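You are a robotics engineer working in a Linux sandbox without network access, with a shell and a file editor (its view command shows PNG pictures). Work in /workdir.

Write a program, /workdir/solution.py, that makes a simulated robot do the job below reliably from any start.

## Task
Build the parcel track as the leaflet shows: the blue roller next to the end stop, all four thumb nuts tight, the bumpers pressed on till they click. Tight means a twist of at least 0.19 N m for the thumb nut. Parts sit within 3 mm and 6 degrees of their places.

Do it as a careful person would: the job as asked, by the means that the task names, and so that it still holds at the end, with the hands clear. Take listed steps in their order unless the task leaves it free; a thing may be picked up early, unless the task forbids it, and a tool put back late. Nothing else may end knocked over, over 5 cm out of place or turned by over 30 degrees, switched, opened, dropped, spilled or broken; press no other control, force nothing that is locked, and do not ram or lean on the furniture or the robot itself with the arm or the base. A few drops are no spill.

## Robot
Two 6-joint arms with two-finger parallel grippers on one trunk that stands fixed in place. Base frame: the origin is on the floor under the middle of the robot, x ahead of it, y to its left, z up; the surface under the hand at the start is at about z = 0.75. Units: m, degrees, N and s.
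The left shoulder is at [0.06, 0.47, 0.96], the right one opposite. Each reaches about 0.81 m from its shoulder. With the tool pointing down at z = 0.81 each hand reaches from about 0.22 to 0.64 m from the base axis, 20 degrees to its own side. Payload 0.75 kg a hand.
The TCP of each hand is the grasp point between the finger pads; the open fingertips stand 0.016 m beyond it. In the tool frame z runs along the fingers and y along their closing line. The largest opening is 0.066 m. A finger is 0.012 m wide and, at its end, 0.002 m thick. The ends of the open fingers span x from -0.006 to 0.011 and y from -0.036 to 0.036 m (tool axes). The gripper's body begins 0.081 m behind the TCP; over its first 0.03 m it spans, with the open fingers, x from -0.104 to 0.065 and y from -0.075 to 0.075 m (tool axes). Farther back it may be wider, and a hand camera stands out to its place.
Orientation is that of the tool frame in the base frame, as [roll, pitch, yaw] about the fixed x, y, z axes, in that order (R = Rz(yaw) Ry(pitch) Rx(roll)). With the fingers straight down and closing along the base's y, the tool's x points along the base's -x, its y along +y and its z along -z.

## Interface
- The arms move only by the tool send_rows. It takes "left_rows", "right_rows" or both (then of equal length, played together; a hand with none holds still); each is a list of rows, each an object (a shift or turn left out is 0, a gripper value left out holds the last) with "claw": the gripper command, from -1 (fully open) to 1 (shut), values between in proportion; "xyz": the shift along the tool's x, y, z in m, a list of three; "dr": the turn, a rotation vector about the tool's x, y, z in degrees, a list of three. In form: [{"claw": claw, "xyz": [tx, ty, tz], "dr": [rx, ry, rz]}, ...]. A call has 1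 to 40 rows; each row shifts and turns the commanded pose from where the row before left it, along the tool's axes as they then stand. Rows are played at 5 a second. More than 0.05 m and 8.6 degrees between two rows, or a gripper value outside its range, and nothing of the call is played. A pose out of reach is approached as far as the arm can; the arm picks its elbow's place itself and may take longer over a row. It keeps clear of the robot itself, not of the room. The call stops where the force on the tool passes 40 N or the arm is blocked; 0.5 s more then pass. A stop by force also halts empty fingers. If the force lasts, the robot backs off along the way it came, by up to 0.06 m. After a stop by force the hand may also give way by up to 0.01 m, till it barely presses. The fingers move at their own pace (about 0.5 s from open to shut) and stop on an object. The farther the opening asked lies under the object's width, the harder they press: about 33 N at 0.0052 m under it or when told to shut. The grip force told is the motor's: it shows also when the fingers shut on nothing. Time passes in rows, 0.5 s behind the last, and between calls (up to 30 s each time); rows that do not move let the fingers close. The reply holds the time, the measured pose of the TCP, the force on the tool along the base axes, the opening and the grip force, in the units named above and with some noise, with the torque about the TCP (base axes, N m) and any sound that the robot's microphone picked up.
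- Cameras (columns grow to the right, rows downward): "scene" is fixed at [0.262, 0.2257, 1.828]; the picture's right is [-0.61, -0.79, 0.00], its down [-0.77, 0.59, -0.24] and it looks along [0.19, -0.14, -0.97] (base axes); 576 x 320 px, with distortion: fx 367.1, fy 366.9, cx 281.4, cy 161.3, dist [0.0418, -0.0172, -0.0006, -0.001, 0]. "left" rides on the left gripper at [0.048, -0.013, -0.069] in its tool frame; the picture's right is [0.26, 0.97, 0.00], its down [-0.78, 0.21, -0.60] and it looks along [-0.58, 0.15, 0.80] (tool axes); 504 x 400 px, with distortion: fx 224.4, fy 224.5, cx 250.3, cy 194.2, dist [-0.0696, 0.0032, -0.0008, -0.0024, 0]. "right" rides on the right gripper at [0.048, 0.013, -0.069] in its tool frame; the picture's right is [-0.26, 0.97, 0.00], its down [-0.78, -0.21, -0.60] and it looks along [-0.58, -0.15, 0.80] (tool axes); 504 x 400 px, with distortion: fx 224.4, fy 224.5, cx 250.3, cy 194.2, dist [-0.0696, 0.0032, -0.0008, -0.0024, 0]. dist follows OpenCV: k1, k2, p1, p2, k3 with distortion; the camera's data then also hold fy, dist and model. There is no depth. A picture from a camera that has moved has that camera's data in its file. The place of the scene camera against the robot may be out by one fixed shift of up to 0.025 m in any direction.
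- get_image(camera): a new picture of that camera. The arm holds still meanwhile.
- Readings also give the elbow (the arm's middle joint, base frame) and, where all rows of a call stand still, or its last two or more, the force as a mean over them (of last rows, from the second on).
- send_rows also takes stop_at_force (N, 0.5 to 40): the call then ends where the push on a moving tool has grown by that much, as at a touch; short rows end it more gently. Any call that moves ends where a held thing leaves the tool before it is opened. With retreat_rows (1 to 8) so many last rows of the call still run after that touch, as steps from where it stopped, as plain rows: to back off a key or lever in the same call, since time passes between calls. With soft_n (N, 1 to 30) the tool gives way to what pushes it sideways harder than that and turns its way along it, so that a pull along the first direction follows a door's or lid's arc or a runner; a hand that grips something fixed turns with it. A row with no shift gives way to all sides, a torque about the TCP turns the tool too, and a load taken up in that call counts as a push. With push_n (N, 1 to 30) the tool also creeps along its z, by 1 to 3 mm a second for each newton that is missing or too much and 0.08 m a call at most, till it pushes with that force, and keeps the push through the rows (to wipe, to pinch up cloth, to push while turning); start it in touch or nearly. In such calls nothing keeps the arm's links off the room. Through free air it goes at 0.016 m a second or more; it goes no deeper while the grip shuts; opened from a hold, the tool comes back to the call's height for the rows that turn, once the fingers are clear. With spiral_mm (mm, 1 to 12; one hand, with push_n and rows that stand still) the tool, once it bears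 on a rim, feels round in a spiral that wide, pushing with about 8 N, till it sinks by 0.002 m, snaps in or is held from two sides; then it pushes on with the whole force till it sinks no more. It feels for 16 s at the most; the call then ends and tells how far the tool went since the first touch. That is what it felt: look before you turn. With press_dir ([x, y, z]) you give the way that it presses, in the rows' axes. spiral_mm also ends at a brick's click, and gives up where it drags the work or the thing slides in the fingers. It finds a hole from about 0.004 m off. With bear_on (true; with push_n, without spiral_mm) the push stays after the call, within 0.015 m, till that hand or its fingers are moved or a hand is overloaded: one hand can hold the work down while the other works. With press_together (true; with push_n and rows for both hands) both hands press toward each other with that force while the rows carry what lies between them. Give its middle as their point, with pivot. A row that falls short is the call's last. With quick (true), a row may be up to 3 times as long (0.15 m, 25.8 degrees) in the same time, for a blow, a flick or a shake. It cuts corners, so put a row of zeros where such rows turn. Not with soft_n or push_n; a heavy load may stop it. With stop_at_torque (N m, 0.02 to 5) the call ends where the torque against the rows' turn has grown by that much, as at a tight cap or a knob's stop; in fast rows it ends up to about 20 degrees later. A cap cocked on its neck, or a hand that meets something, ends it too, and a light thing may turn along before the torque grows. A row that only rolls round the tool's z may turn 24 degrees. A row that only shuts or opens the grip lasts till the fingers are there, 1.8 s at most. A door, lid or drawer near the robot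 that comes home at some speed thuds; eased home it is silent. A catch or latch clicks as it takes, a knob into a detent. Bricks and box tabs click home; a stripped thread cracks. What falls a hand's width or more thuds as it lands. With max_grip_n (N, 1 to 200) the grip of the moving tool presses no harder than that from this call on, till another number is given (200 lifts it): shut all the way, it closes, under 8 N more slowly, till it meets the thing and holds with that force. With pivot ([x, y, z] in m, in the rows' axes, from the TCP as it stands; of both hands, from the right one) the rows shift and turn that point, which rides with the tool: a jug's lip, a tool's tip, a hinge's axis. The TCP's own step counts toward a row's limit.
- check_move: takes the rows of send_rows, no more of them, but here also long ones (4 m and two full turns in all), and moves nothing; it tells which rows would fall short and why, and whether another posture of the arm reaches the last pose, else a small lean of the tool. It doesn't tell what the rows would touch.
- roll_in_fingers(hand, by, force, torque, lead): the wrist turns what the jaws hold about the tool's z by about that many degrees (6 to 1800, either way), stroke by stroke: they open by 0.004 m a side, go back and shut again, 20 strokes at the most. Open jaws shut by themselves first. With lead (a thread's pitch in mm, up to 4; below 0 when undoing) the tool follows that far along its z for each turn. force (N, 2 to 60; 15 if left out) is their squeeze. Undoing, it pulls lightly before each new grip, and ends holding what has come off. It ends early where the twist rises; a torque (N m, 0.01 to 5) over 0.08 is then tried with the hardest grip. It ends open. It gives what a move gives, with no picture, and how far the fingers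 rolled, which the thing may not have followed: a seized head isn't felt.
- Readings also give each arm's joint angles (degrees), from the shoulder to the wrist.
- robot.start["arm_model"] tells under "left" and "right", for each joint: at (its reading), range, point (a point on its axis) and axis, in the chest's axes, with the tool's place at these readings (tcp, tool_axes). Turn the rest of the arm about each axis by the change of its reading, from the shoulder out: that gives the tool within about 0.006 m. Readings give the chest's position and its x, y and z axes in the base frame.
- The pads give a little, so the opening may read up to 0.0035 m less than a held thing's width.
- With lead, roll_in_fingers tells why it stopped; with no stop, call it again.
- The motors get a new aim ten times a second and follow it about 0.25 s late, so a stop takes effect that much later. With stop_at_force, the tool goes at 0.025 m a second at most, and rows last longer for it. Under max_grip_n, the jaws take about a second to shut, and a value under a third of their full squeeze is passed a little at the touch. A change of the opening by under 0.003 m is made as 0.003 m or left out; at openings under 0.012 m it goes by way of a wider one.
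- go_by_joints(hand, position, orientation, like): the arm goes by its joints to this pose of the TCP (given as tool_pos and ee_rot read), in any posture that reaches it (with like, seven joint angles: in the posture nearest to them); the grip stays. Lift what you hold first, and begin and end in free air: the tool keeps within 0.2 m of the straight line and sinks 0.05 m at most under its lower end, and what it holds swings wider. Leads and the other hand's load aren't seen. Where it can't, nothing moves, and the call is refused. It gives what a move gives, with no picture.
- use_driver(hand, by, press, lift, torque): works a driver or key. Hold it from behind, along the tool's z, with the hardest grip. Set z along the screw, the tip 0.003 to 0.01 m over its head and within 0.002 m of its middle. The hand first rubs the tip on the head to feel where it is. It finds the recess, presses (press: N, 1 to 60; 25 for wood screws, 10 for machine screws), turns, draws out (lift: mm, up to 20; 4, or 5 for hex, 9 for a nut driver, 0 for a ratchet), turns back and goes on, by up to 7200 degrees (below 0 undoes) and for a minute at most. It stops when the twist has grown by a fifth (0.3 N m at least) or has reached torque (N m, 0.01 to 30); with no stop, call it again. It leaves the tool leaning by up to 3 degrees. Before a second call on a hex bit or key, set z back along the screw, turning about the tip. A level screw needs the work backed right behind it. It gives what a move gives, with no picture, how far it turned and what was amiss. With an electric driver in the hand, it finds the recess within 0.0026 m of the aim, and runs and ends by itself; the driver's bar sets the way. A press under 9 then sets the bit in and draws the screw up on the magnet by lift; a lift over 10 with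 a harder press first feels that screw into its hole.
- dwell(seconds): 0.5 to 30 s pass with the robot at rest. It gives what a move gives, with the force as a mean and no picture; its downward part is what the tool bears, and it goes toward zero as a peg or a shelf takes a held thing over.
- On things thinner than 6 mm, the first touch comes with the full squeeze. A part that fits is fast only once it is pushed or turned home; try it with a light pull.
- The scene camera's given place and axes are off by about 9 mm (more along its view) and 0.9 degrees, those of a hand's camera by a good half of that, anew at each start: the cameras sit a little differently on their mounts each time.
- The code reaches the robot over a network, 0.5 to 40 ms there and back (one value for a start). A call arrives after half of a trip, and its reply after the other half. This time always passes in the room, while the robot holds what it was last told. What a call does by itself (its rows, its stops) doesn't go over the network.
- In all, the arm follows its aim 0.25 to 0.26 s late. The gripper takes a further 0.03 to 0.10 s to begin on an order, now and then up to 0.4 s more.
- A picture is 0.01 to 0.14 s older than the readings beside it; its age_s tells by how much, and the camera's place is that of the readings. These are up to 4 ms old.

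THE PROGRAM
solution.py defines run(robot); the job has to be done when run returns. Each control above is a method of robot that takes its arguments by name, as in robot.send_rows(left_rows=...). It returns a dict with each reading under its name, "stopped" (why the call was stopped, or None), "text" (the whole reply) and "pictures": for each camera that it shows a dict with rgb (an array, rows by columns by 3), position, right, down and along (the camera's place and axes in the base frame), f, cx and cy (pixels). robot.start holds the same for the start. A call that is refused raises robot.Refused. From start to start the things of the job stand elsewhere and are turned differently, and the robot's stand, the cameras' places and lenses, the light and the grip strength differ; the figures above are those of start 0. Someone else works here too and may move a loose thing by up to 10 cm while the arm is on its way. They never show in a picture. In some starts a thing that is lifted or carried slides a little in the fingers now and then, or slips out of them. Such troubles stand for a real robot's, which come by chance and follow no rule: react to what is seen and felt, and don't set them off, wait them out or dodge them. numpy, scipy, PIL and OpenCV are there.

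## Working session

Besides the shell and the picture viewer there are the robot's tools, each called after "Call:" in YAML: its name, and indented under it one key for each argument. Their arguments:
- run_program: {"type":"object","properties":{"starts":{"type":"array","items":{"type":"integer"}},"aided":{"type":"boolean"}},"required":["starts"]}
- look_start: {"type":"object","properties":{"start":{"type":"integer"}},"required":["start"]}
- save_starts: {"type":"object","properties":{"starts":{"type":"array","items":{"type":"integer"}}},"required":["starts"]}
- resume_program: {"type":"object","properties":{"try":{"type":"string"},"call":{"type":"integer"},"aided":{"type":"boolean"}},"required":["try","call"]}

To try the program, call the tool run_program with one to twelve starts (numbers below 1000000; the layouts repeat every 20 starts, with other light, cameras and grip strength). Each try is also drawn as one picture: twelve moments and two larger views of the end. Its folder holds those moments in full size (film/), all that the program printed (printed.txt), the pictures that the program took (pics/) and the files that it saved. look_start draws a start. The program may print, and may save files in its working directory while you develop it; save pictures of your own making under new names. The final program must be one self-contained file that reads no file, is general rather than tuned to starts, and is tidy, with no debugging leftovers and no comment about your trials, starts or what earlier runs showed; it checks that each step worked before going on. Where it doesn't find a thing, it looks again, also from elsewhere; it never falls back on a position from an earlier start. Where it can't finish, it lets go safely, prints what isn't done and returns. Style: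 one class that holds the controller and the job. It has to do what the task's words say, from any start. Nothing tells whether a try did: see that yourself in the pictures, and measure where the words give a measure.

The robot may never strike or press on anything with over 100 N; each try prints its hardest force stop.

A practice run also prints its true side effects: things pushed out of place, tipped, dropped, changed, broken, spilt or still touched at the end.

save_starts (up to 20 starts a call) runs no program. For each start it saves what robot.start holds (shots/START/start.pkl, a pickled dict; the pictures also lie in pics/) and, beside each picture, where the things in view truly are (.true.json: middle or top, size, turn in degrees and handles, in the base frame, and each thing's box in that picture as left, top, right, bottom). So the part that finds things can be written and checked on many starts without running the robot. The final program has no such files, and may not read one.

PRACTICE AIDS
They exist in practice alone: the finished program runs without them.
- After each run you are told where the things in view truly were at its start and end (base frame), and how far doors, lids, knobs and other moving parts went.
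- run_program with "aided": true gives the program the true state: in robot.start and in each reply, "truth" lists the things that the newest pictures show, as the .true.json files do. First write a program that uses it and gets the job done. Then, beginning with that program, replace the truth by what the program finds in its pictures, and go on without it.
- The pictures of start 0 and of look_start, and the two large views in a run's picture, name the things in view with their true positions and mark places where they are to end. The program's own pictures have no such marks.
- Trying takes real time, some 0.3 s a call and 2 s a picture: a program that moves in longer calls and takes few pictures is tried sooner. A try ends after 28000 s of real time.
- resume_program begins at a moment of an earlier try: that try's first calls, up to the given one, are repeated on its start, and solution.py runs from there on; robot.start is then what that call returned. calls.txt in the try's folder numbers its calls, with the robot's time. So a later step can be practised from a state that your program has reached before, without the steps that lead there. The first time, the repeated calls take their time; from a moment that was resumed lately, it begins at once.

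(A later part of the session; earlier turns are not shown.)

```bash
cd /workdir && cat src/a_geom.py src/c_vision.py && cat dev.py
```

```text
import itertools

import cv2
import numpy as np
from scipy.spatial import ConvexHull
from scipy.spatial.transform import Rotation

EX, EY, EZ = np.eye(3)


# ---------------------------------------------------------------- rigid motions

def unit(v):
    return np.asarray(v, float) / np.linalg.norm(v)


def turn(axis, degrees):
    return Rotation.from_rotvec(unit(axis) * np.radians(degrees)).as_matrix()


def pose(position=(0, 0, 0), rotation=None):
    T = np.eye(4)
    T[:3, 3] = position
    if rotation is not None:
        T[:3, :3] = rotation
    return T


def inverse(T):
    return pose(-T[:3, :3].T @ T[:3, 3], T[:3, :3].T)


def carry(T, points):
    return np.asarray(points, float) @ T[:3, :3].T + T[:3, 3]


def rotvec(R):
    return Rotation.from_matrix(R).as_rotvec()


def motion(twist, centre=(0, 0, 0)):
    """The motion that turns by twist[3:] (rad) about centre and then shifts by twist[:3]."""
    R = Rotation.from_rotvec(twist[3:]).as_matrix()
    return pose(twist[:3] + np.asarray(centre) - R @ np.asarray(centre), R)


def difference(A, B):
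    """The twist about B's origin that takes pose B to pose A."""
    return np.r_[A[:3, 3] - B[:3, 3], rotvec(A[:3, :3] @ B[:3, :3].T)]


def spread(mm, degrees, axes=np.eye(3)):
    """Covariance of a twist from its standard deviations along and about the given axes."""
    C = np.zeros((6, 6))
    C[:3, :3] = axes @ np.diag((np.ones(3) * mm / 1000) ** 2) @ axes.T
    C[3:, 3:] = axes @ np.diag(np.radians(np.ones(3) * degrees) ** 2) @ axes.T
    return C


# ---------------------------------------------------------------- shapes

def polyhedron(corners, paint, edges=True, step=0.003):
    """A convex solid: its planes, and points with directions along its edges."""
    corners = np.asarray(corners, float)
    planes = np.unique(np.round(ConvexHull(corners).equations, 7) + 0.0, axis=0)
    on = np.abs(corners @ planes[:, :3].T + planes[:, 3]) < 1e-6
    points, tangents = [np.zeros((0, 3))], [np.zeros((0, 3))]
    for i, j in itertools.combinations(range(len(corners)), 2):
        if edges and (on[i] & on[j]).sum() >= 2:
            span = corners[j] - corners[i]
            n = max(1, round(np.linalg.norm(span) / step))
            points.append(corners[i] + np.outer((np.arange(n) + 0.5) / n, span))
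            tangents.append(np.tile(unit(span), (n, 1)))
    return dict(planes=planes, tube=None, paint=paint, points=np.vstack(points), tangents=np.vstack(tangents),
                hull=corners)


def box(xs, ys, zs, paint, **options):
    return polyhedron(list(itertools.product(xs, ys, zs)), paint, **options)


def cylinder(a, b, radius, paint, cap=None, rims=(0, 1), sides=True, step=0.003):
    """A round solid from a to b. Its side outline depends on the view and is made in outline()."""
    a, b = np.asarray(a, float), np.asarray(b, float)
    axis = unit(b - a)
    u = unit(np.cross(axis, EX if abs(axis[0]) < 0.9 else EY))
    angles = np.linspace(0, 2 * np.pi, max(14, round(2 * np.pi * radius / step)), endpoint=False)
    ring = np.outer(np.cos(angles), u) + np.outer(np.sin(angles), np.cross(axis, u))
    n = max(2, round(np.linalg.norm(b - a) / step)) if sides else 0
    return dict(planes=np.array([np.r_[-axis, axis @ a], np.r_[axis, -axis @ b]]), tube=(a, axis, radius),
                paint=paint, cap=cap or paint, spine=a + np.outer((np.arange(n) + 0.5) / max(n, 1), b - a),
                points=np.vstack([np.zeros((0, 3))] + [(a, b)[k] + radius * ring for k in rims]),
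                tangents=np.vstack([np.zeros((0, 3))] + [np.cross(axis, ring) for _ in rims]),
                hull=np.vstack([a + 1.03 * radius * ring, b + 1.03 * radius * ring]))


def outline(solids, eye):
    """Points and directions of all edges that may show from eye (in the solids' own frame)."""
    points, tangents = [s["points"] for s in solids], [s["tangents"] for s in solids]
    for s in solids:
        if s["tube"] is not None and len(s["spine"]):
            a, axis, radius = s["tube"]
            out = eye - a - axis * ((eye - a) @ axis)
            cosine = min(1.0, radius / np.linalg.norm(out))
            for side in (-1, 1):
                offset = cosine * unit(out) + side * np.sqrt(1 - cosine ** 2) * np.cross(axis, unit(out))
                points.append(s["spine"] + radius * offset)
                tangents.append(np.tile(axis, (len(s["spine"]), 1)))
    return np.vstack(points), np.vstack(tangents)


def cast(things, eye, rays):
    """Distance and expected colour of what each ray meets first among things = [(solids, pose)]."""
    depth = np.full(len(rays), np.inf)
    colour = np.full((len(rays), 3), np.nan)
    for solids, T in things:
        o, v = carry(inverse(T), eye), rays @ T[:3, :3]
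        for s in solids:
            slope, gap = v @ s["planes"][:, :3].T, s["planes"][:, :3] @ o + s["planes"][:, 3]
            t = -gap / np.where(np.abs(slope) < 1e-12, 1e-12, slope)
            entries = np.where(slope <= -1e-12, t, -np.inf)
            near, far = entries.max(1), np.where(slope > -1e-12, t, np.inf).min(1)
            side = np.zeros(len(rays), bool)
            if s["tube"] is not None:
                a, axis, radius = s["tube"]
                w, f = o - a - axis * ((o - a) @ axis), v - np.outer(v @ axis, axis)
                A, B = (f * f).sum(1) + 1e-12, f @ w
                root = B * B - A * (w @ w - radius ** 2)
                first = (-B - np.sqrt(np.abs(root))) / A
                side = first > near
                near = np.maximum(near, first)
                far = np.where(root > 0, np.minimum(far, (-B + np.sqrt(np.abs(root))) / A), -np.inf)
            hit = np.flatnonzero((near < far) & (near > 0) & (near < depth))
            if not len(hit):
                continue
            normal = s["planes"][entries[hit].argmax(1), :3]
            top, flank = np.array(PAINT[s.get("cap", s["paint"])], float)[:, None]
            if s["tube"] is not None:
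                normal = np.where(side[hit, None], (w + f[hit] * near[hit, None]) / radius, normal)
                top, flank = np.where(side[hit, None], np.array(PAINT[s["paint"]], float)[:, None], [top, flank])
            up = np.clip(normal @ T[2, :3], 0, 1)[:, None] ** 2
            depth[hit], colour[hit] = near[hit], flank + up * (top - flank)
    return depth, colour


# ---------------------------------------------------------------- pictures

def make_view(picture):
    """A picture with its lens, its given pose and its brightness-normalised colour gradients."""
    u, _, v = np.linalg.svd(np.array([picture["right"], picture["down"], picture["along"]], float).T)
    rgb = np.asarray(picture["rgb"], np.float32)
    smooth = cv2.GaussianBlur(rgb, (0, 0), 0.8)
    level = cv2.GaussianBlur(rgb.mean(2), (0, 0), 3.0)[..., None] + 0.12 * rgb.mean()
    slopes = [cv2.Sobel(smooth, cv2.CV_32F, *d, ksize=3, scale=1 / 8) / level for d in ((1, 0), (0, 1))]
    return dict(rgb=rgb, slopes=slopes, given=pose(picture["position"], u @ v),
                focal=np.array([picture["f"], picture.get("fy", picture["f"])], float),
                centre=np.array([picture["cx"], picture["cy"]], float),
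                dist=np.array(picture.get("dist", [0] * 5), float))


def project(view, Q):
    """Pixels of points given in the camera's frame; points far outside the view land far outside the picture."""
    k1, k2, p1, p2, k3 = view["dist"]
    z = np.maximum(Q[..., 2], 1e-4)
    x, y = Q[..., 0] / z, Q[..., 1] / z
    r2 = np.minimum(x * x + y * y, 2.6)
    k = 1 + r2 * (k1 + r2 * (k2 + r2 * k3))
    bent = np.stack([x * k + 2 * p1 * x * y + p2 * (r2 + 2 * x * x),
                     y * k + p1 * (r2 + 2 * y * y) + 2 * p2 * x * y], -1)
    return bent * view["focal"] + view["centre"]


def sight(view, pixels):
    """Unit rays in the camera's frame through the given pixels."""
    pixels = np.asarray(pixels, float)
    Q = np.concatenate([(pixels - view["centre"]) / view["focal"], np.ones(pixels.shape[:-1] + (1,))], -1)
    for _ in range(12):
        Q[..., :2] += (pixels - project(view, Q)) / view["focal"]
    return Q / np.linalg.norm(Q, axis=-1, keepdims=True)


def sample(image, pixels):
    pixels = np.clip(pixels, -9, 2000).astype(np.float32)
    return cv2.remap(image, pixels[..., 0], pixels[..., 1], cv2.INTER_LINEAR)


def within(view, pixels, margin=3):
    size = np.array(view["rgb"].shape[1::-1])
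    return ((pixels > margin) & (pixels < size - 1 - margin)).all(-1)


def expected_edges(view, camera, targets, others, limit=700):
    """Edge points of the targets that should show, with their normals in the picture and their colour steps."""
    eye, to_camera = camera[:3, 3], inverse(camera)
    found = [(outline(solids, carry(inverse(T), eye)), T) for solids, T in targets]
    P = np.vstack([carry(T, o[0]) for o, T in found])
    along = np.vstack([o[1] @ T[:3, :3].T for o, T in found])
    uv = project(view, carry(to_camera, P))
    tangent = project(view, carry(to_camera, P + 1e-4 * along)) - uv
    length = np.linalg.norm(tangent, axis=1)
    distance = np.linalg.norm(P - eye, axis=1)
    keep = within(view, uv) & (length * distance > 0.2e-4 * view["focal"][0])
    if "blind" in view:
        keep &= sample(view["blind"], uv[None])[0] == 0 if len(uv) else keep
    P, uv, distance = P[keep], uv[keep], distance[keep]
    normal = tangent[keep] @ [[0, 1], [-1, 0]] / length[keep, None]
    keep = cast(targets + others, eye, (P - eye) / distance[:, None])[0] > distance - 0.0008
    P, uv, normal = P[keep], uv[keep], normal[keep]
    rays = sight(view, np.vstack([uv + 1.2 * normal, uv - 1.2 * normal])) @ camera[:3, :3].T
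    ahead, behind = np.split(cast(targets + others, eye, rays)[1], 2)
    step = (ahead - behind) / (0.5 * (ahead + behind).mean(1, keepdims=True) + 12)
    size = np.nan_to_num(np.linalg.norm(step, axis=1))
    keep = np.flatnonzero(size > 0.3)
    cells = np.c_[np.round(uv[keep] / 2.5), np.round(normal[keep] * 1.4)]
    keep = keep[np.sort(np.unique(cells, axis=0, return_index=True)[1])]
    keep = keep[np.linspace(0, len(keep) - 1, min(limit, len(keep))).astype(int)]
    return dict(P=P[keep], normal=normal[keep], step=step[keep] / size[keep, None], size=size[keep])


def response(view, edges, pixels):
    """How strongly each edge's colour step shows at pixels (edges by candidates by 2)."""
    du, dv = (np.einsum("nkc,nc->nk", sample(g, pixels), edges["step"]) for g in view["slopes"])
    value = du * edges["normal"][:, :1] + dv * edges["normal"][:, 1:]
    skew = np.abs(dv * edges["normal"][:, :1] - du * edges["normal"][:, 1:])
    if "blind" in view:
        value = value * (sample(view["blind"], pixels) == 0)
    return value, skew


def pixel_jacobian(view, camera, P, centre):
    to_camera = inverse(camera)
    uv = project(view, carry(to_camera, P))
    moves = [np.tile(e, (len(P), 1)) for e in np.eye(3)] + [np.cross(e, P - centre) for e in np.eye(3)]
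    return uv, np.stack([(project(view, carry(to_camera, P + 1e-5 * m)) - uv) / 1e-5 for m in moves], -1)


def align(view, camera, targets, others, centre, prior, tries=1500):
    """Move the targets as one body about centre till their edges lie on those of the picture.

    Returns the twist, the information that the picture gives on it, the share of the expected edges
    that were found, and their number."""
    rng = np.random.default_rng(0)
    values, vectors = np.linalg.eigh(prior)
    root = vectors * np.sqrt(np.maximum(values, 0))
    nothing = dict(twist=np.zeros(6), information=np.zeros((6, 6)), share=0.0, count=0)

    def edges_at(z):
        M = motion(root @ z, centre)
        edges = expected_edges(view, camera, [(s, M @ T) for s, T in targets], others)
        edges["P"] = carry(inverse(M), edges["P"])
        return edges

    def linear(edges, z):
        twist = root @ z
        uv, J = pixel_jacobian(view, camera, carry(motion(twist, centre), edges["P"]), centre + twist[:3])
        return uv, J @ root

    def refine(edges, z, windows):
        for window in windows:
            uv, J = linear(edges, z)
            J = np.einsum("nd,ndk->nk", edges["normal"], J)
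            offsets = np.arange(-window - 1, window + 1.01, 0.5)
            value, skew = response(view, edges, uv[:, None] + offsets[None, :, None] * edges["normal"][:, None])
            before, middle, after = value[:, :-2], value[:, 1:-1], value[:, 2:]
            peak = (middle >= before) & (middle > after) & (middle > 0.025 + 1.2 * skew[:, 1:-1])
            merit = peak * np.sqrt(np.clip(middle, 0, 0.3)) * np.exp(-0.5 * (offsets[1:-1] / (0.7 * window)) ** 2)
            rows, k = np.arange(len(uv)), merit.argmax(1)
            a, b, c = before[rows, k], middle[rows, k], after[rows, k]
            miss = offsets[k + 1] + 0.25 * np.clip((a - c) / np.minimum(a - 2 * b + c, -1e-9), -1, 1)
            trust = (merit[rows, k] > 0) * np.clip(b / 0.1, 0, 1)
            dz = np.zeros(6)
            for _ in range(4):
                left = miss - J @ dz
                weight = trust / (1 + (left / (0.25 * window)) ** 2) ** 2
                H = (J.T * weight) @ J / (0.4 * window) ** 2
                dz = np.linalg.solve(H + np.eye(6), (J.T * weight) @ miss / (0.4 * window) ** 2 - z)
            z = z + dz
        return z, weight, (trust > 0) & (np.abs(miss - J @ dz) < 1.0)

    edges = edges_at(np.zeros(6))
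    if len(edges["P"]) < 8:
        return nothing
    few = {k: v[::1 + len(v) // 260] for k, v in edges.items()}
    uv, J = linear(few, np.zeros(6))
    wander = np.sqrt((J ** 2).sum((1, 2)).mean())
    guesses = [np.zeros(6)]
    if wander > 1.5:
        pool = np.vstack([np.zeros(6), 1.3 * rng.standard_normal((tries, 6))])
        for narrowing in (0.35, 0.18, 0.08, None):
            value, skew = response(view, few, uv[:, None] + np.einsum("ndk,hk->nhd", J, pool))
            score = np.clip(value - 0.7 * skew, -0.02, 0.1).sum(0) / 0.1 - 1.0 * (pool ** 2).sum(1)
            best = pool[np.argsort(-score)[:40]]
            if narrowing:
                pool = np.vstack([best, np.repeat(best, tries // 40, 0)
                                  + narrowing * rng.standard_normal((tries // 40 * 40, 6))])
        for z in best:
            if len(guesses) < 6 and all(np.sqrt(((J @ (z - g)) ** 2).sum(1).mean()) > 2 for g in guesses):
                guesses.append(z)
    fits = [refine(few, z, (5, 4, 3, 2.5, 2)) for z in guesses]
    z = max(fits, key=lambda f: f[1].sum() - 0.5 * f[0] @ f[0])[0]
    for windows in ((3, 2.5, 2), (2, 2, 2)):
        edges = edges_at(z)
        if len(edges["P"]) < 8:
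            return nothing
        z, weight, good = refine(edges, z, windows)
    twist = root @ z
    P = carry(motion(twist, centre), edges["P"])
    uv, J = pixel_jacobian(view, camera, P, centre + twist[:3])
    J = np.einsum("nd,ndk->nk", edges["normal"], J)
    information = (J.T * weight) @ J / (0.4 ** 2 * (1 + weight.sum() / 25))
    return dict(twist=twist, information=information, share=float(good.mean()), count=int(good.sum()),
                pixels=uv, good=good, weight=weight, far=float(np.linalg.norm(z)))


import pickle,json,glob,sys
for f in ('a_geom','c_vision'): exec(open(f'/workdir/src/{f}.py').read())
np.set_printoptions(precision=4,suppress=True,linewidth=170)
PAINT=dict(rail=((155,158,165),(80,88,90)),floor=((72,72,82),(40,40,45)),mat=((100,114,110),(100,90,60)),guide=((205,170,45),(140,115,30)),wood=((160,130,85),(120,90,55)),
 steel=((170,170,172),(130,132,135)),peg=((150,150,155),(90,90,92)),black=((30,30,32),(25,25,27)),blue=((45,90,170),(30,60,120)),nut=((58,58,63),(40,40,44)),bumper=((215,105,35),(160,70,22)),red=((175,50,45),(140,35,32)),
 hole=((60,50,15),(60,50,15)),paper=((215,215,208),(215,215,208)),table=((140,130,90),(140,130,90)))
PAR=dict(xc=0.075,w=0.016,top=0.797,depth=0.011,slot=0.008,cx=0.0025,cz=0.003,pitch=0.046,y0=0.0,yl=0.2,yr=-0.2,floor=0.766,sy1=0.115,sy2=-0.115,sh=0.028,sr=0.003,py=0.185,ph=0.015,pr=0.004,ey=-0.18,ew=0.008,wall=0.002,bot=0.76)
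def frame_solids(**k):
    p=type('P',(),{**PAR,**k});S=[box((-p.xc+p.w/2,p.xc-p.w/2),(p.yr,p.yl),(p.bot,p.floor),'floor')]
    sl=[p.y0+p.pitch*i for i in range(3,-4,-1)]
    zf=p.top-p.depth
    for x in(-p.xc,p.xc):
        xs=(x-p.w/2,x+p.w/2)
        S.append(box(xs,(p.ey+p.ew/2,p.yl),(p.bot,zf),'rail'))
        for i in range(8):
            prof=[]
            if i==0: prof+=[(p.yl,zf),(p.yl,p.top)]
            else: y=sl[i-1]-p.slot/2;prof+=[(y,zf),(y,p.top-p.cz),(y-p.cx,p.top)]
            if i==7: y=p.ey+p.ew/2;prof+=[(y,zf),(y,p.top)]
            else: y=sl[i]+p.slot/2;prof+=[(y,zf),(y,p.top-p.cz),(y+p.cx,p.top)]
            S.append(polyhedron([(a,b,c) for a in xs for b,c in prof],'rail'))
        S.append(box(xs,(p.yr,p.ey-p.ew/2),(p.bot,p.top),'rail'))
        for y in(p.sy1,p.sy2): S.append(cylinder((x,y,p.top),(x,y,p.top+p.sh),p.sr,'steel'))
        S.append(cylinder((x,p.py,p.top),(x,p.py,p.top+p.ph),p.pr,'peg',rims=(0,)))
    return S
ROOM=[box((-.265,.115),(-.42,.43),(.75,.758),'mat',edges=False),box((-.28,.6),(-.8,.8),(.7,.75),'table',edges=False),box((.11,.116),(-.42,.43),(.758,.783),'wood',edges=False)]
def roller(paint): return [cylinder((-.063,0,0),(.063,0,0),.013,paint,cap='black'),cylinder((-.083,0,0),(.083,0,0),.003,'steel')]
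GUIDE=[box((-.0075,.0075),(-.155,.155),(-.007,.007),'guide')]+[cylinder((0,y,0),(0,y,.00705),.004,'hole',rims=(1,),sides=False) for y in(-.115,.115)]
NUT=[cylinder((0,0,-.003),(0,0,.009),.013,'nut')]
BUMP=[cylinder((0,0,-.011),(0,0,.011),.0135,'bumper')]
STOP=[box((-.083,.083),(-.003,.003),(-.031,.031),'red')]
def truth_things(s):
    T={}
    for c in('scene','left','right'):
        for t in json.load(open(f'/workdir/shots/{s}/pics/000_{c}.true.json'))['things']: T[(t['name'],tuple(t['centre']))]=t['yaw']
    out=[]
    for (n,c),y in T.items():
        so,a={'steel roller':(roller('steel'),90),'brake roller':(roller('blue'),90),'side guide':(GUIDE,90),'thumb nut':(NUT,0),'entry bumper':(BUMP,0),'end stop':(STOP,90)}[n]
        out.append((so,pose(c,turn(EZ,y+a))))
        if n=='end stop': F=pose((c[0]+.07,c[1]+.38,0))
    return out,F
def draw(view,camera,targets,others=[],sc=2,fit=None):
    im=(255*(view['rgb']/np.percentile(view['rgb'],99)).clip(0,1)**.7).astype(np.uint8)[:,:,::-1]
    im=cv2.resize(im,None,fx=sc,fy=sc,interpolation=cv2.INTER_CUBIC)
    if fit is None:
        e=expected_edges(view,camera,targets,others,3000);uv=project(view,carry(inverse(camera),e['P']));good=np.ones(len(uv),bool)
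    else: uv,good=fit.get('pixels',[]),fit.get('good',[])
    for p,g in zip(uv,good): cv2.circle(im,tuple(np.round(((p+.5)*sc-.5)*16).astype(int)),16,(0,255,0) if g else (0,0,255),-1,cv2.LINE_AA,4)
    return im[::-1,::-1].copy()
def tile(ims,cols,out='/workdir/v/m.png'):
    ims=list(ims);H=max(i.shape[0] for i in ims);W=max(i.shape[1] for i in ims)
    ims=[cv2.copyMakeBorder(i,0,H-i.shape[0],0,W-i.shape[1],0) for i in ims]
    while len(ims)%cols: ims.append(np.zeros_like(ims[0]))
    cv2.imwrite(out,np.vstack([np.hstack(ims[i:i+cols]) for i in range(0,len(ims),cols)]))
```

```bash
cd /workdir && cat ba.py t3.py t5.py e3.py t9.py t7.py mont.py crop.py; python3 -c "
import pickle;r=pickle.load(open('v/res3.pkl','rb'));print(type(r));print(r[0] if isinstance(r,(list,tuple)) else r.keys())"
```

```text
from dev import *
def match(v,cam,targets,others,window):
    e=expected_edges(v,cam,targets,others,2500)
    allP=np.vstack([carry(T,outline(s,carry(inverse(T),cam[:3,3]))[0]) for s,T in targets])
    from scipy.spatial import cKDTree
    idx=cKDTree(allP).query(e['P'])[1]
    uv,J=pixel_jacobian(v,cam,e['P'],cam[:3,3]);J=np.einsum('nd,ndk->nk',e['normal'],J)
    offsets=np.arange(-window-1,window+1.01,0.5)
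    value,skew=response(v,e,uv[:,None]+offsets[None,:,None]*e['normal'][:,None])
    before,middle,after=value[:,:-2],value[:,1:-1],value[:,2:]
    peak=(middle>=before)&(middle>after)&(middle>0.025+1.2*skew[:,1:-1])
    merit=peak*np.sqrt(np.clip(middle,0,0.3))*np.exp(-0.5*(offsets[1:-1]/(0.7*window))**2)
    rows,k=np.arange(len(uv)),merit.argmax(1)
    a,b,c=before[rows,k],middle[rows,k],after[rows,k]
    miss=offsets[k+1]+0.25*np.clip((a-c)/np.minimum(a-2*b+c,-1e-9),-1,1)
    trust=(merit[rows,k]>0)*np.clip(b/0.1,0,1)
    return idx,J,miss,trust,allP
def bundle(V,model,par,free,others,windows,camsp=spread(5,1),psd=0.003):
    par=dict(par)
    for w in windows:
        tg=model(par);pert=[model({**par,k:par[k]+2e-6}) for k in free]
        blocks=[]
        for v in V:
            idx,J,miss,trust,allP=match(v,v['cam'],tg,others(par),w)
            Js=[]
            for t2 in pert:
                P2=np.vstack([carry(T,outline(s,carry(inverse(T),v['cam'][:3,3]))[0]) for s,T in t2])
                Js.append((((P2-allP)[idx]/2e-6)*J[:,:3]).sum(1) if len(P2)==len(allP) else np.zeros(len(idx)))
            blocks.append((J,np.array(Js).T,miss,trust))
        n=len(free);dx=np.zeros(n+6*len(V))
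        for _ in range(4):
            H=np.zeros((len(dx),)*2);g=np.zeros(len(dx));H[:n,:n]=np.eye(n)/psd**2
            for i,(J,Js,miss,trust) in enumerate(blocks):
                ii=np.r_[np.arange(n),n+6*i+np.arange(6)];A=np.hstack([Js,J])
                left=miss-A@dx[ii];wt=trust/(1+(left/(0.3*w))**2)**2/(0.4*w)**2
                H[np.ix_(ii,ii)]+=(A.T*wt)@A;g[ii]+=(A.T*wt)@miss
                H[n+6*i:n+6*i+6,n+6*i:n+6*i+6]+=np.linalg.inv(camsp)
                V[i]['share']=((trust>0)&(abs(left)<1)).mean()
            dx=np.linalg.solve(H,g)
        for k,d in zip(free,dx): par[k]+=d
        for i,v in enumerate(V): v['cam']=inverse(motion(dx[n+6*i:n+6*i+6],v['cam'][:3,3]))@v['cam']
    sd=np.sqrt(np.diag(np.linalg.inv(H)))[:n]
    print(' '.join('%s=%.2f(%.2f)'%(k,par[k]*1e3,s*1e3) for k,s in zip(free,sd)));print(np.round([v['share'] for v in V],2),flush=True)
    return par
from ba import *
import dev
things,F=truth_things(10)
res=pickle.load(open('v/res.pkl','rb'));par,cams=pickle.load(open('v/res2.pkl','rb'))
par.update(fx=0.46,fy=0.06,fz=0.005,rl=.063,rr=.013,ra=.003,rz=-.0004,hr=.004,hy=.115,gw=.0075,nr=.0128,nb=-.003,br=.0135,sh=0.025,floor=0.762,bot=0.755)
def FF(p): return pose((p['fx'],p['fy'],p['fz']))
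def model(p):
    out=[(frame_solids(**p),FF(p))]
    ro=lambda c:[cylinder((-p['rl'],0,p['rz']),(p['rl'],0,p['rz']),p['rr'],c,cap='black'),cylinder((-.083,0,p['rz']),(.083,0,p['rz']),p['ra'],'steel')]
    G=[box((-p['gw'],p['gw']),(-.155,.155),(-.007,.007),'guide')]+[cylinder((0,y,0),(0,y,.00705),p['hr'],'hole',rims=(1,),sides=False) for y in(-p['hy'],p['hy'])]
    for s,T in things:
        c=s[0]['paint']
        if c=='guide' and T[0,3]<0.3: continue
        out.append(({'steel':ro('steel'),'blue':ro('blue'),'guide':G,'nut':[cylinder((0,0,p['nb']),(0,0,.009),p['nr'],'nut')],'bumper':[cylinder((0,0,-.011),(0,0,.011),p['br'],'bumper')],'red':s}[c],T))
    return out
others=lambda p:[(ROOM,pose((p['fx']+.01,.05,0)))]
V=[]
for f,cam in cams.items():
    h='left' if 'left' in f else 'right'
    v=make_view(pickle.load(open(f,'rb'))['pictures'][h]);v['blind']=res[f][1];v['f']=f
    v['cam']=pose((0,.005,.005))@cam;V.append(v)
for v in V:
    c=v['cam'][:3,3]
    fit=align(v,v['cam'],model(par),others(par),c,spread(2,0.5),tries=2000);v['cam']=inverse(motion(fit['twist'],c))@v['cam']
par=bundle(V,model,par,'fx fy fz rl xc pitch'.split(),others,(8,8,6,6,5,4,4))
for v in V:
    c=v['cam'][:3,3]
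    fit=align(v,v['cam'],model(par),others(par),c,spread(3,0.7),tries=3000);v['cam']=inverse(motion(fit['twist'],c))@v['cam']
free='fx fy fz xc w sh ph py sy1 sy2 yl yr ey ew floor depth slot cx cz pitch sr pr bot rl rr ra hr hy gw nr nb br'.split()
par=bundle(V,model,par,free,others,(5,4,4,3,3))
par=bundle(V,model,par,free,others,(3,3,2.5,2,2))
pickle.dump((par,{v['f']:v['cam'] for v in V}),open('v/res3.pkl','wb'))
for v in V:
    dd=difference(v['cam'],v['given']);print(v['f'][-14:],'%.2f'%v['share'],np.round(dd[:3]*1e3,1),np.round(np.degrees(dd[3:]),1))
tile([draw(v,v['cam'],model(par),others(par),sc=1.5) for v in V if v['f'].split('/')[-1][:4] in('p001','p015','p017','p022')],2)
from dev import *
import lib0
from lib0 import Rz,Ry,SH
D=pickle.load(open('v/D.pkl','rb'))
def joints(h,q):
    R=Rz(q[0]);A=[EZ,R@EY,R@EY];R=R@Ry(q[1]);e=SH[h]+R@[.05955,0,.3];R=R@Ry(q[2]);A.append(R@EZ);R=R@Rz(q[3]);w=e+R@[0,0,.3];A.append(R@EY);R=R@Ry(q[4]);A.append(R@EZ)
    return np.array(A),np.array([SH[h],SH[h],e,w,w,w]),R@Rz(q[5])
def design(h,q,given,kind):
    A,P,R=joints(h,q);c=given[:3,3]
    J=np.vstack([np.cross(A,c-P).T,A.T])
    Rc=R
    C=np.block([[Rc,np.zeros((3,3))],[np.zeros((3,3)),Rc]])
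    cols=[J,C];sd=[np.radians([2]*6),np.r_[[.005]*3,np.radians([.6]*3)]]
    if kind>=1:
        m=[(P[1]+P[2])/2,(P[2]+P[3])/2,P[3]+0.09*R[:,2]-0.01*R[:,0]];ms=[0.8,0.9,1.0]
        tau=np.array([sum(ms[k]*np.cross(m[k]-P[i],[0,0,-9.8])@A[i] for k in range(3) if k>=[0,0,1,2,2,2][i]) for i in range(6)])
        cols.append((J*tau)[:,1:5]);sd.append(np.radians([.3,.3,2,2]))
    if kind>=2:
        cols.append((J*np.tanh(tau/0.03))[:,3:5]);sd.append(np.radians([1,1]))
    if kind>=3:
        cols.append(np.block([[np.eye(3),np.cross(np.eye(3),c-SH[h]).T],[np.zeros((3,3)),np.eye(3)]]));sd.append(np.r_[[.003]*3,np.radians([.5]*3)])
    return np.hstack(cols),np.concatenate(sd)
for kind in range(4):
  for h in D:
    rows=[]
    for f,cam,given,I,d,sh in D[h]:
        q=lib0.qof(d['prev'],h);A,sd=design(h,q,given,kind)
        W=np.linalg.inv(np.linalg.inv(I+np.eye(6)*1e-3)+spread(.3,.1))
        rows.append((A,difference(cam,given),W,f,q))
    H=np.diag(1/sd**2)+sum(A.T@W@A for A,y,W,*_ in rows);x=np.linalg.solve(H,sum(A.T@W@y for A,y,W,*_ in rows))
    print(kind,h,'chi2/6',np.round([(y-A@x)@W@(y-A@x)/6 for A,y,W,*_ in rows],1))
    print('  dq',np.round(np.degrees(x[:6]),2),'cam',np.round(x[6:9]*1e3,1),np.round(np.degrees(x[9:12]),2),'k',np.round(np.degrees(x[12:18]),2),np.round(x[18:]*1e3,1))
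    if kind==1:
        for A,y,W,f,q in rows: r=y-A@x;print('    ',f[-14:-10],np.round(q),np.round(r[:3]*1e3,1),np.round(np.degrees(r[3:]),2))
def run(robot):
    b=B(robot); b.quiet=True
    rng=np.random.default_rng(1)
    H=(('left',1),('right',-1))
    for h,sg in H: b.gbj(h,[0.3,sg*0.35,1.0],DOWN)
    # finger pictures against the wall
    for h,sg in H:
        b.move(h,[0.5,sg*0.35,1.05],Ry(-50)@DOWN)
        for c in(-1,0,0.6,1):
            b.claw(h,c,5); b.pic(h,f'fing_{h}_{c}')
        b.claw(h,-1,4)
    if robot.start['left_tool_pos'][0]<0.33:
      b.move('right',[0.42,-0.05,0.95],Rz(90)@Ry(-60)@DOWN)
      for i,R in enumerate((DOWN,Rz(-90)@DOWN)):
        b.move('left',[0.42,0.13,0.95],R); b.pic('right',f'other{i}')
      b.move('left',[0.42,0.3,1.0],DOWN);b.move('right',[0.42,-0.3,1.0],DOWN)
    out=[]
    for k in range(12):
        Q={};
        while True:
            p=np.array([rng.uniform(.3,.66),rng.uniform(0.15,.45),rng.uniform(.9,.96)])
            R=Rz(rng.uniform(-45,10))@Ry(-rng.uniform(0,55))@Rx(rng.uniform(-15,15))@Rz(rng.uniform(-70,70))@DOWN
            if 0.3<reach('left',p,R)<0.59 and (k%2 or reach('left',p,R)>0.55) and p[0]<0.55+(p[1]>0.35)*0.1 and ik('left',p,R)[4]>15: break
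        M=np.diag([1,-1,1.])
        b.gbj('left',p,R);b.gbj('right',M@p,M@R@M)
        for h,sg in H: Q[h]=ik(h,*b.cmd[h])
        off=np.zeros(6);dirn=rng.choice([-1,1],6)
        amp=np.array([1,2.2,2.5,2,2,2.])
        for j in range(14):
            dirn=np.where(abs(off)>=amp*rng.uniform(.6,1,6),-np.sign(off),dirn)
            off=off+dirn*amp*rng.choice([0.06,0.3,0.9],6)
            rows={}
            for h,sg in H:
                p,R=fk(h,Q[h]+off*(np.ones(6) if sg>0 else [-1,1,1,-1,1,-1]))
                rows[h+'_rows']=b.rows(h,p,R,step=0.05,ang=8)+[{}];b.cmd[h]=(p,R)
            n=max(map(len,rows.values()))
            for r in rows.values(): r+=[{}]*(n-len(r))
            b.last=robot.send_rows(**rows)
            for h,sg in H: b.rep(h,'f%d'%k)
            if len(b.last['text'].split('\n'))>22: out.append(b.last['text'][:300])
        b.last=robot.dwell(seconds=2)
        for h,sg in H: b.rep(h,'d%d'%k)
    b.save()
    print(out[:2])
from ba import *
from lib0 import Rof
d=pickle.load(open('runs/005_start11/fing_left_-1.pkl','rb'));v=make_view(d['pictures']['left'])
def tool(d,h): return pose(d[h+'_tool_pos'],Rof(d[h+'_ee_rot']))
C=inverse(tool(d['prev'],'left'))@v['given'];print(C[:3,3])
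for px,y in [((199,237),1),((191,256),1),((155,10),1),((176,211),1),((372,275),-1),((372,302),-1),((495,20),-1),((400,259),-1)]:
    u=np.array([503,399])-np.array(px)/1.1;r=C[:3,:3]@sight(v,u);print(px,(C[:3,3]+r*(y*.033-C[1,3])/r[1])*1e3)
for s in range(0,20,2):
    d=pickle.load(open(f'shots/{s}/start.pkl','rb'))
    for h in('left','right'):
        v=make_view(d['pictures'][h]);C=inverse(tool(d,h))@v['given'];print(s,h,C[:3,3],np.round(C[:3,2],2),v['focal'][0],v['rgb'].shape[:2],end=' | ')
    print(d['pictures']['scene']['position'],d['pictures']['scene']['rgb'].shape[:2])
from lib0 import *
def plot(series,W=1500,H=170):
    ims=[]
    for name,ys in series:
        im=np.full((H,W,3),255,np.uint8);lo=min(np.min(y) for y in ys);hi=max(np.max(y) for y in ys)
        for y,c in zip(ys,((255,0,0),(0,0,255),(0,150,0))):
            pts=np.c_[np.arange(len(y))*(W-10)/len(y)+5,H-5-(np.array(y)-lo)/(hi-lo+1e-9)*(H-10)].astype(np.int32)
            cv2.polylines(im,[pts],False,c,1,cv2.LINE_AA)
            for p in pts: cv2.circle(im,tuple(p),2,c,-1)
        cv2.putText(im,'%s [%.2f %.2f]'%(name,lo,hi),(5,14),0,.5,(0,0,0));im[-1]=0;ims.append(im)
    cv2.imwrite('v/m.png',np.vstack(ims))
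if __name__=='__main__':
  h='right'
  L=[l for l in pickle.load(open('runs/004_start10/log.pkl','rb')) if l[1]==h and l[0].startswith('fric')]
  QC=np.array([ik(h,l[2],l[3]) for l in L]);Q=np.array([ik(h,np.array(l[4][h+'_tool_pos']),Rof(l[4][h+'_ee_rot'])) for l in L])
  plot([('j%d'%i,[QC[:,i],Q[:,i]]) for i in range(6)])
  for s in(11,13):
   for h in('left','right'):
    L=[l for l in pickle.load(open(f'runs/005_start{s}/log.pkl','rb')) if l[1]==h and l[0][:1]=='f']
    QC=np.array([ik(h,l[2],l[3]) for l in L]);Q=np.array([ik(h,np.array(l[4][h+'_tool_pos']),Rof(l[4][h+'_ee_rot'])) for l in L])
    E=(Q-QC).reshape(12,14,6);D=np.diff(QC,axis=0,prepend=QC[:1]).reshape(12,14,6)
    print(s,h,'min',np.round(np.median(E.min(1),0),2),'max',np.round(np.median(E.max(1),0),2))
  for k in range(12): print(np.round(QC[k*14]),np.round(E[k].min(0),1),np.round(E[k].max(0),1))
import sys,cv2,numpy as np
# usage: mont.py out scale cols [rot] files...
out=sys.argv[1];sc=float(sys.argv[2]);cols=int(sys.argv[3]);fs=sys.argv[4:]
rot=False;g=1
while fs[0] in('rot','gam'):
    if fs[0]=='rot':rot=True
    else:g=0.6
    fs=fs[1:]
ims=[]
for f in fs:
    i=cv2.imread(f)
    if rot:i=i[::-1,::-1].copy()
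    i=(255*(i/255.)**g).astype(np.uint8)
    i=cv2.resize(i,None,fx=sc,fy=sc,interpolation=cv2.INTER_CUBIC if sc>1 else cv2.INTER_AREA)
    cv2.putText(i,f.split('/')[-1][:-4],(4,14),0,0.5,(0,255,255),1)
    ims.append(i)
H=max(i.shape[0] for i in ims);W=max(i.shape[1] for i in ims)
ims=[cv2.copyMakeBorder(i,0,H-i.shape[0],0,W-i.shape[1],0) for i in ims]
while len(ims)%cols: ims.append(np.zeros_like(ims[0]))
cv2.imwrite(out,np.vstack([np.hstack(ims[i:i+cols]) for i in range(0,len(ims),cols)]))
import sys,cv2,numpy as np
# crop.py out cols size file:x0,y0,w,h ... (coords in the 180-rotated picture)
out=sys.argv[1];cols=int(sys.argv[2]);W=int(sys.argv[3]);ims=[]
for a in sys.argv[4:]:
    f,c=a.split(':');x,y,w,h=map(int,c.split(','))
    i=cv2.imread(f)[::-1,::-1][y:y+h,x:x+w].astype(np.float32)
    i=(i/np.percentile(i,99.5)).clip(0,1)**0.7*255
    s=W/w;i=cv2.resize(i.astype(np.uint8),None,fx=s,fy=s,interpolation=cv2.INTER_CUBIC)
    ims.append(i)
H=max(i.shape[0] for i in ims);W=max(i.shape[1] for i in ims)
ims=[cv2.copyMakeBorder(i,0,H-i.shape[0],0,W-i.shape[1],0) for i in ims]
while len(ims)%cols: ims.append(np.zeros_like(ims[0]))
cv2.imwrite(out,np.vstack([np.hstack(ims[i:i+cols]) for i in range(0,len(ims),cols)]))
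<class 'tuple'>
{'xc': np.float64(0.07594683028567671), 'w': np.float64(0.016537440470817674), 'top': 0.797, 'depth': np.float64(0.012264326200816243), 'slot': np.float64(0.0094795902632855), 'cx': np.float64(0.0015795142188868038), 'cz': np.float64(0.004160028585295629), 'pitch': np.float64(0.046110157058145286), 'y0': 0.0, 'yl': np.float64(0.20023874546169232), 'yr': np.float64(-0.20051116854765752), 'floor': np.float64(0.7608469410383661), 'sy1': np.float64(0.11621299443643043), 'sy2': np.float64(-0.11493109005227191), 'sh': np.float64(0.02319092161495067), 'sr': np.float64(0.0023208845210788013), 'py': np.float64(0.1845253611246862), 'ph': np.float64(0.016701122463441197), 'pr': np.float64(0.0036881406626977148), 'ey': np.float64(-0.18228352606894313), 'ew': np.float64(0.010010971880868389), 'wall': 0.002, 'bot': np.float64(0.7519370636177771), 'fx': np.float64(0.4601459383295161), 'fy': np.float64(0.05964363192318141), 'fz': np.float64(0.006704522022402125), 'rl': np.float64(0.0644619821769187), 'rr': np.float64(0.012966601515810599), 'ra': np.float64(0.0027527915276487048), 'rz': -0.0004, 'hr': np.float64(0.0036093828541781067), 'hy': np.float64(0.11511924046613448), 'gw': np.float64(0.007594966786973109), 'nr': np.float64(0.012503734068886323), 'nb': np.float64(-0.00228343125609016), 'br': np.float64(0.012570043544408407)}
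```

View /workdir/start0/pics/000_scene.png

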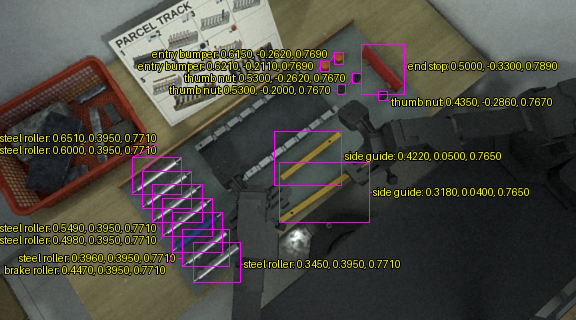

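View /workdir/runs/005_start11/film.png

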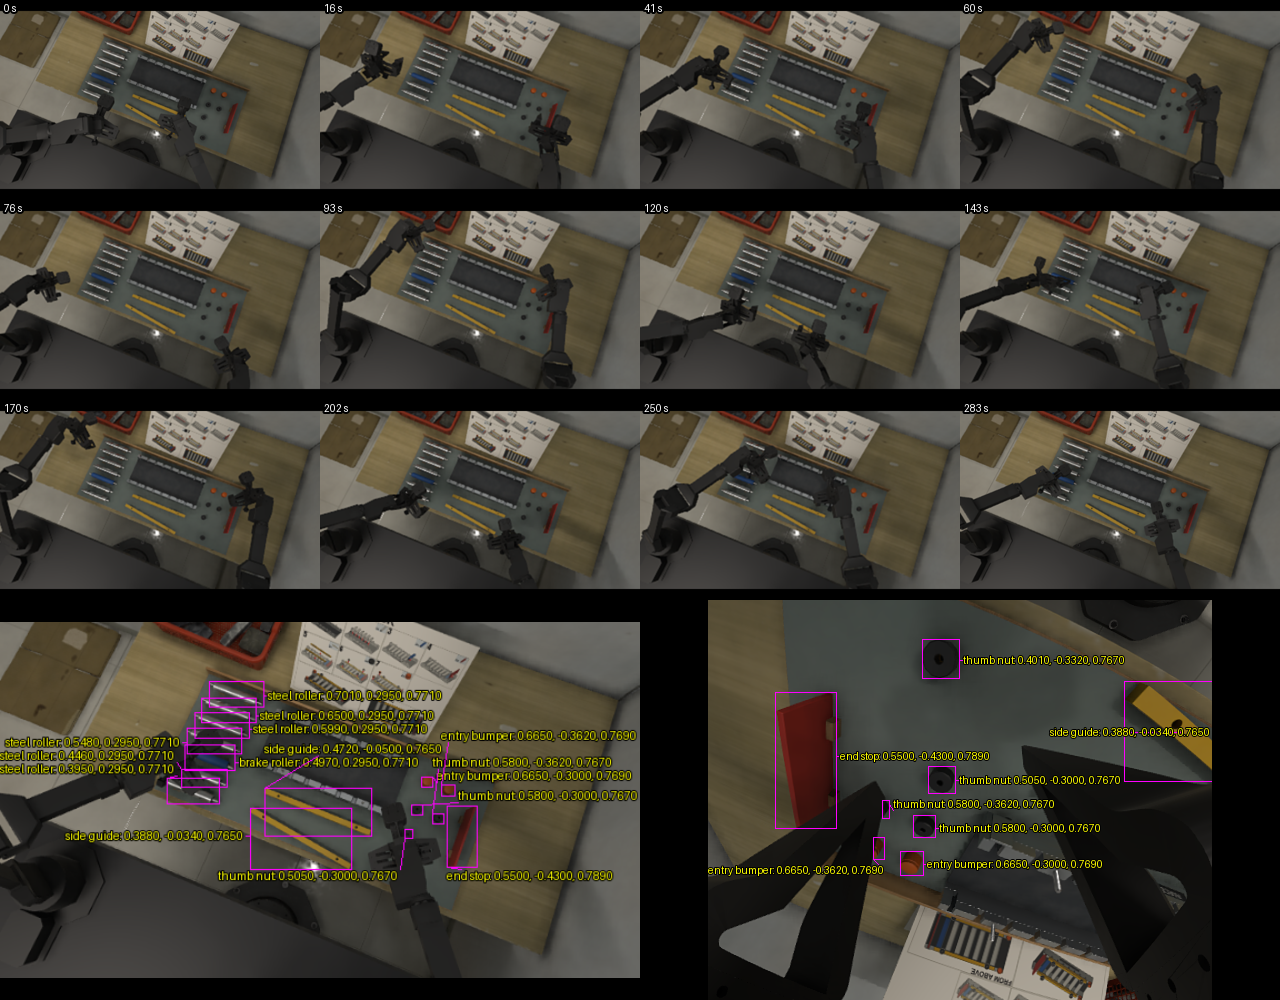

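```bash
cd /workdir && python3 - <<'E'
import cv2,numpy as np
ims=[]
for f in ['runs/005_start11/fing_left_-1.png','runs/005_start11/fing_left_0.png','runs/005_start13/fing_right_-1.png','runs/005_start13/fing_right_0.png']:
    i=cv2.imread(f)[::-1,::-1].astype(np.float32)
    i=(255*(i/120).clip(0,1)**0.6).astype(np.uint8)
    i=cv2.resize(i,None,fx=1.6,fy=1.6,interpolation=cv2.INTER_CUBIC)
    ims.append(i)
cv2.imwrite('v/m.png',np.vstack([np.hstack(ims[:2]),np.hstack(ims[2:])]))
E
```

```text
(no output)
```

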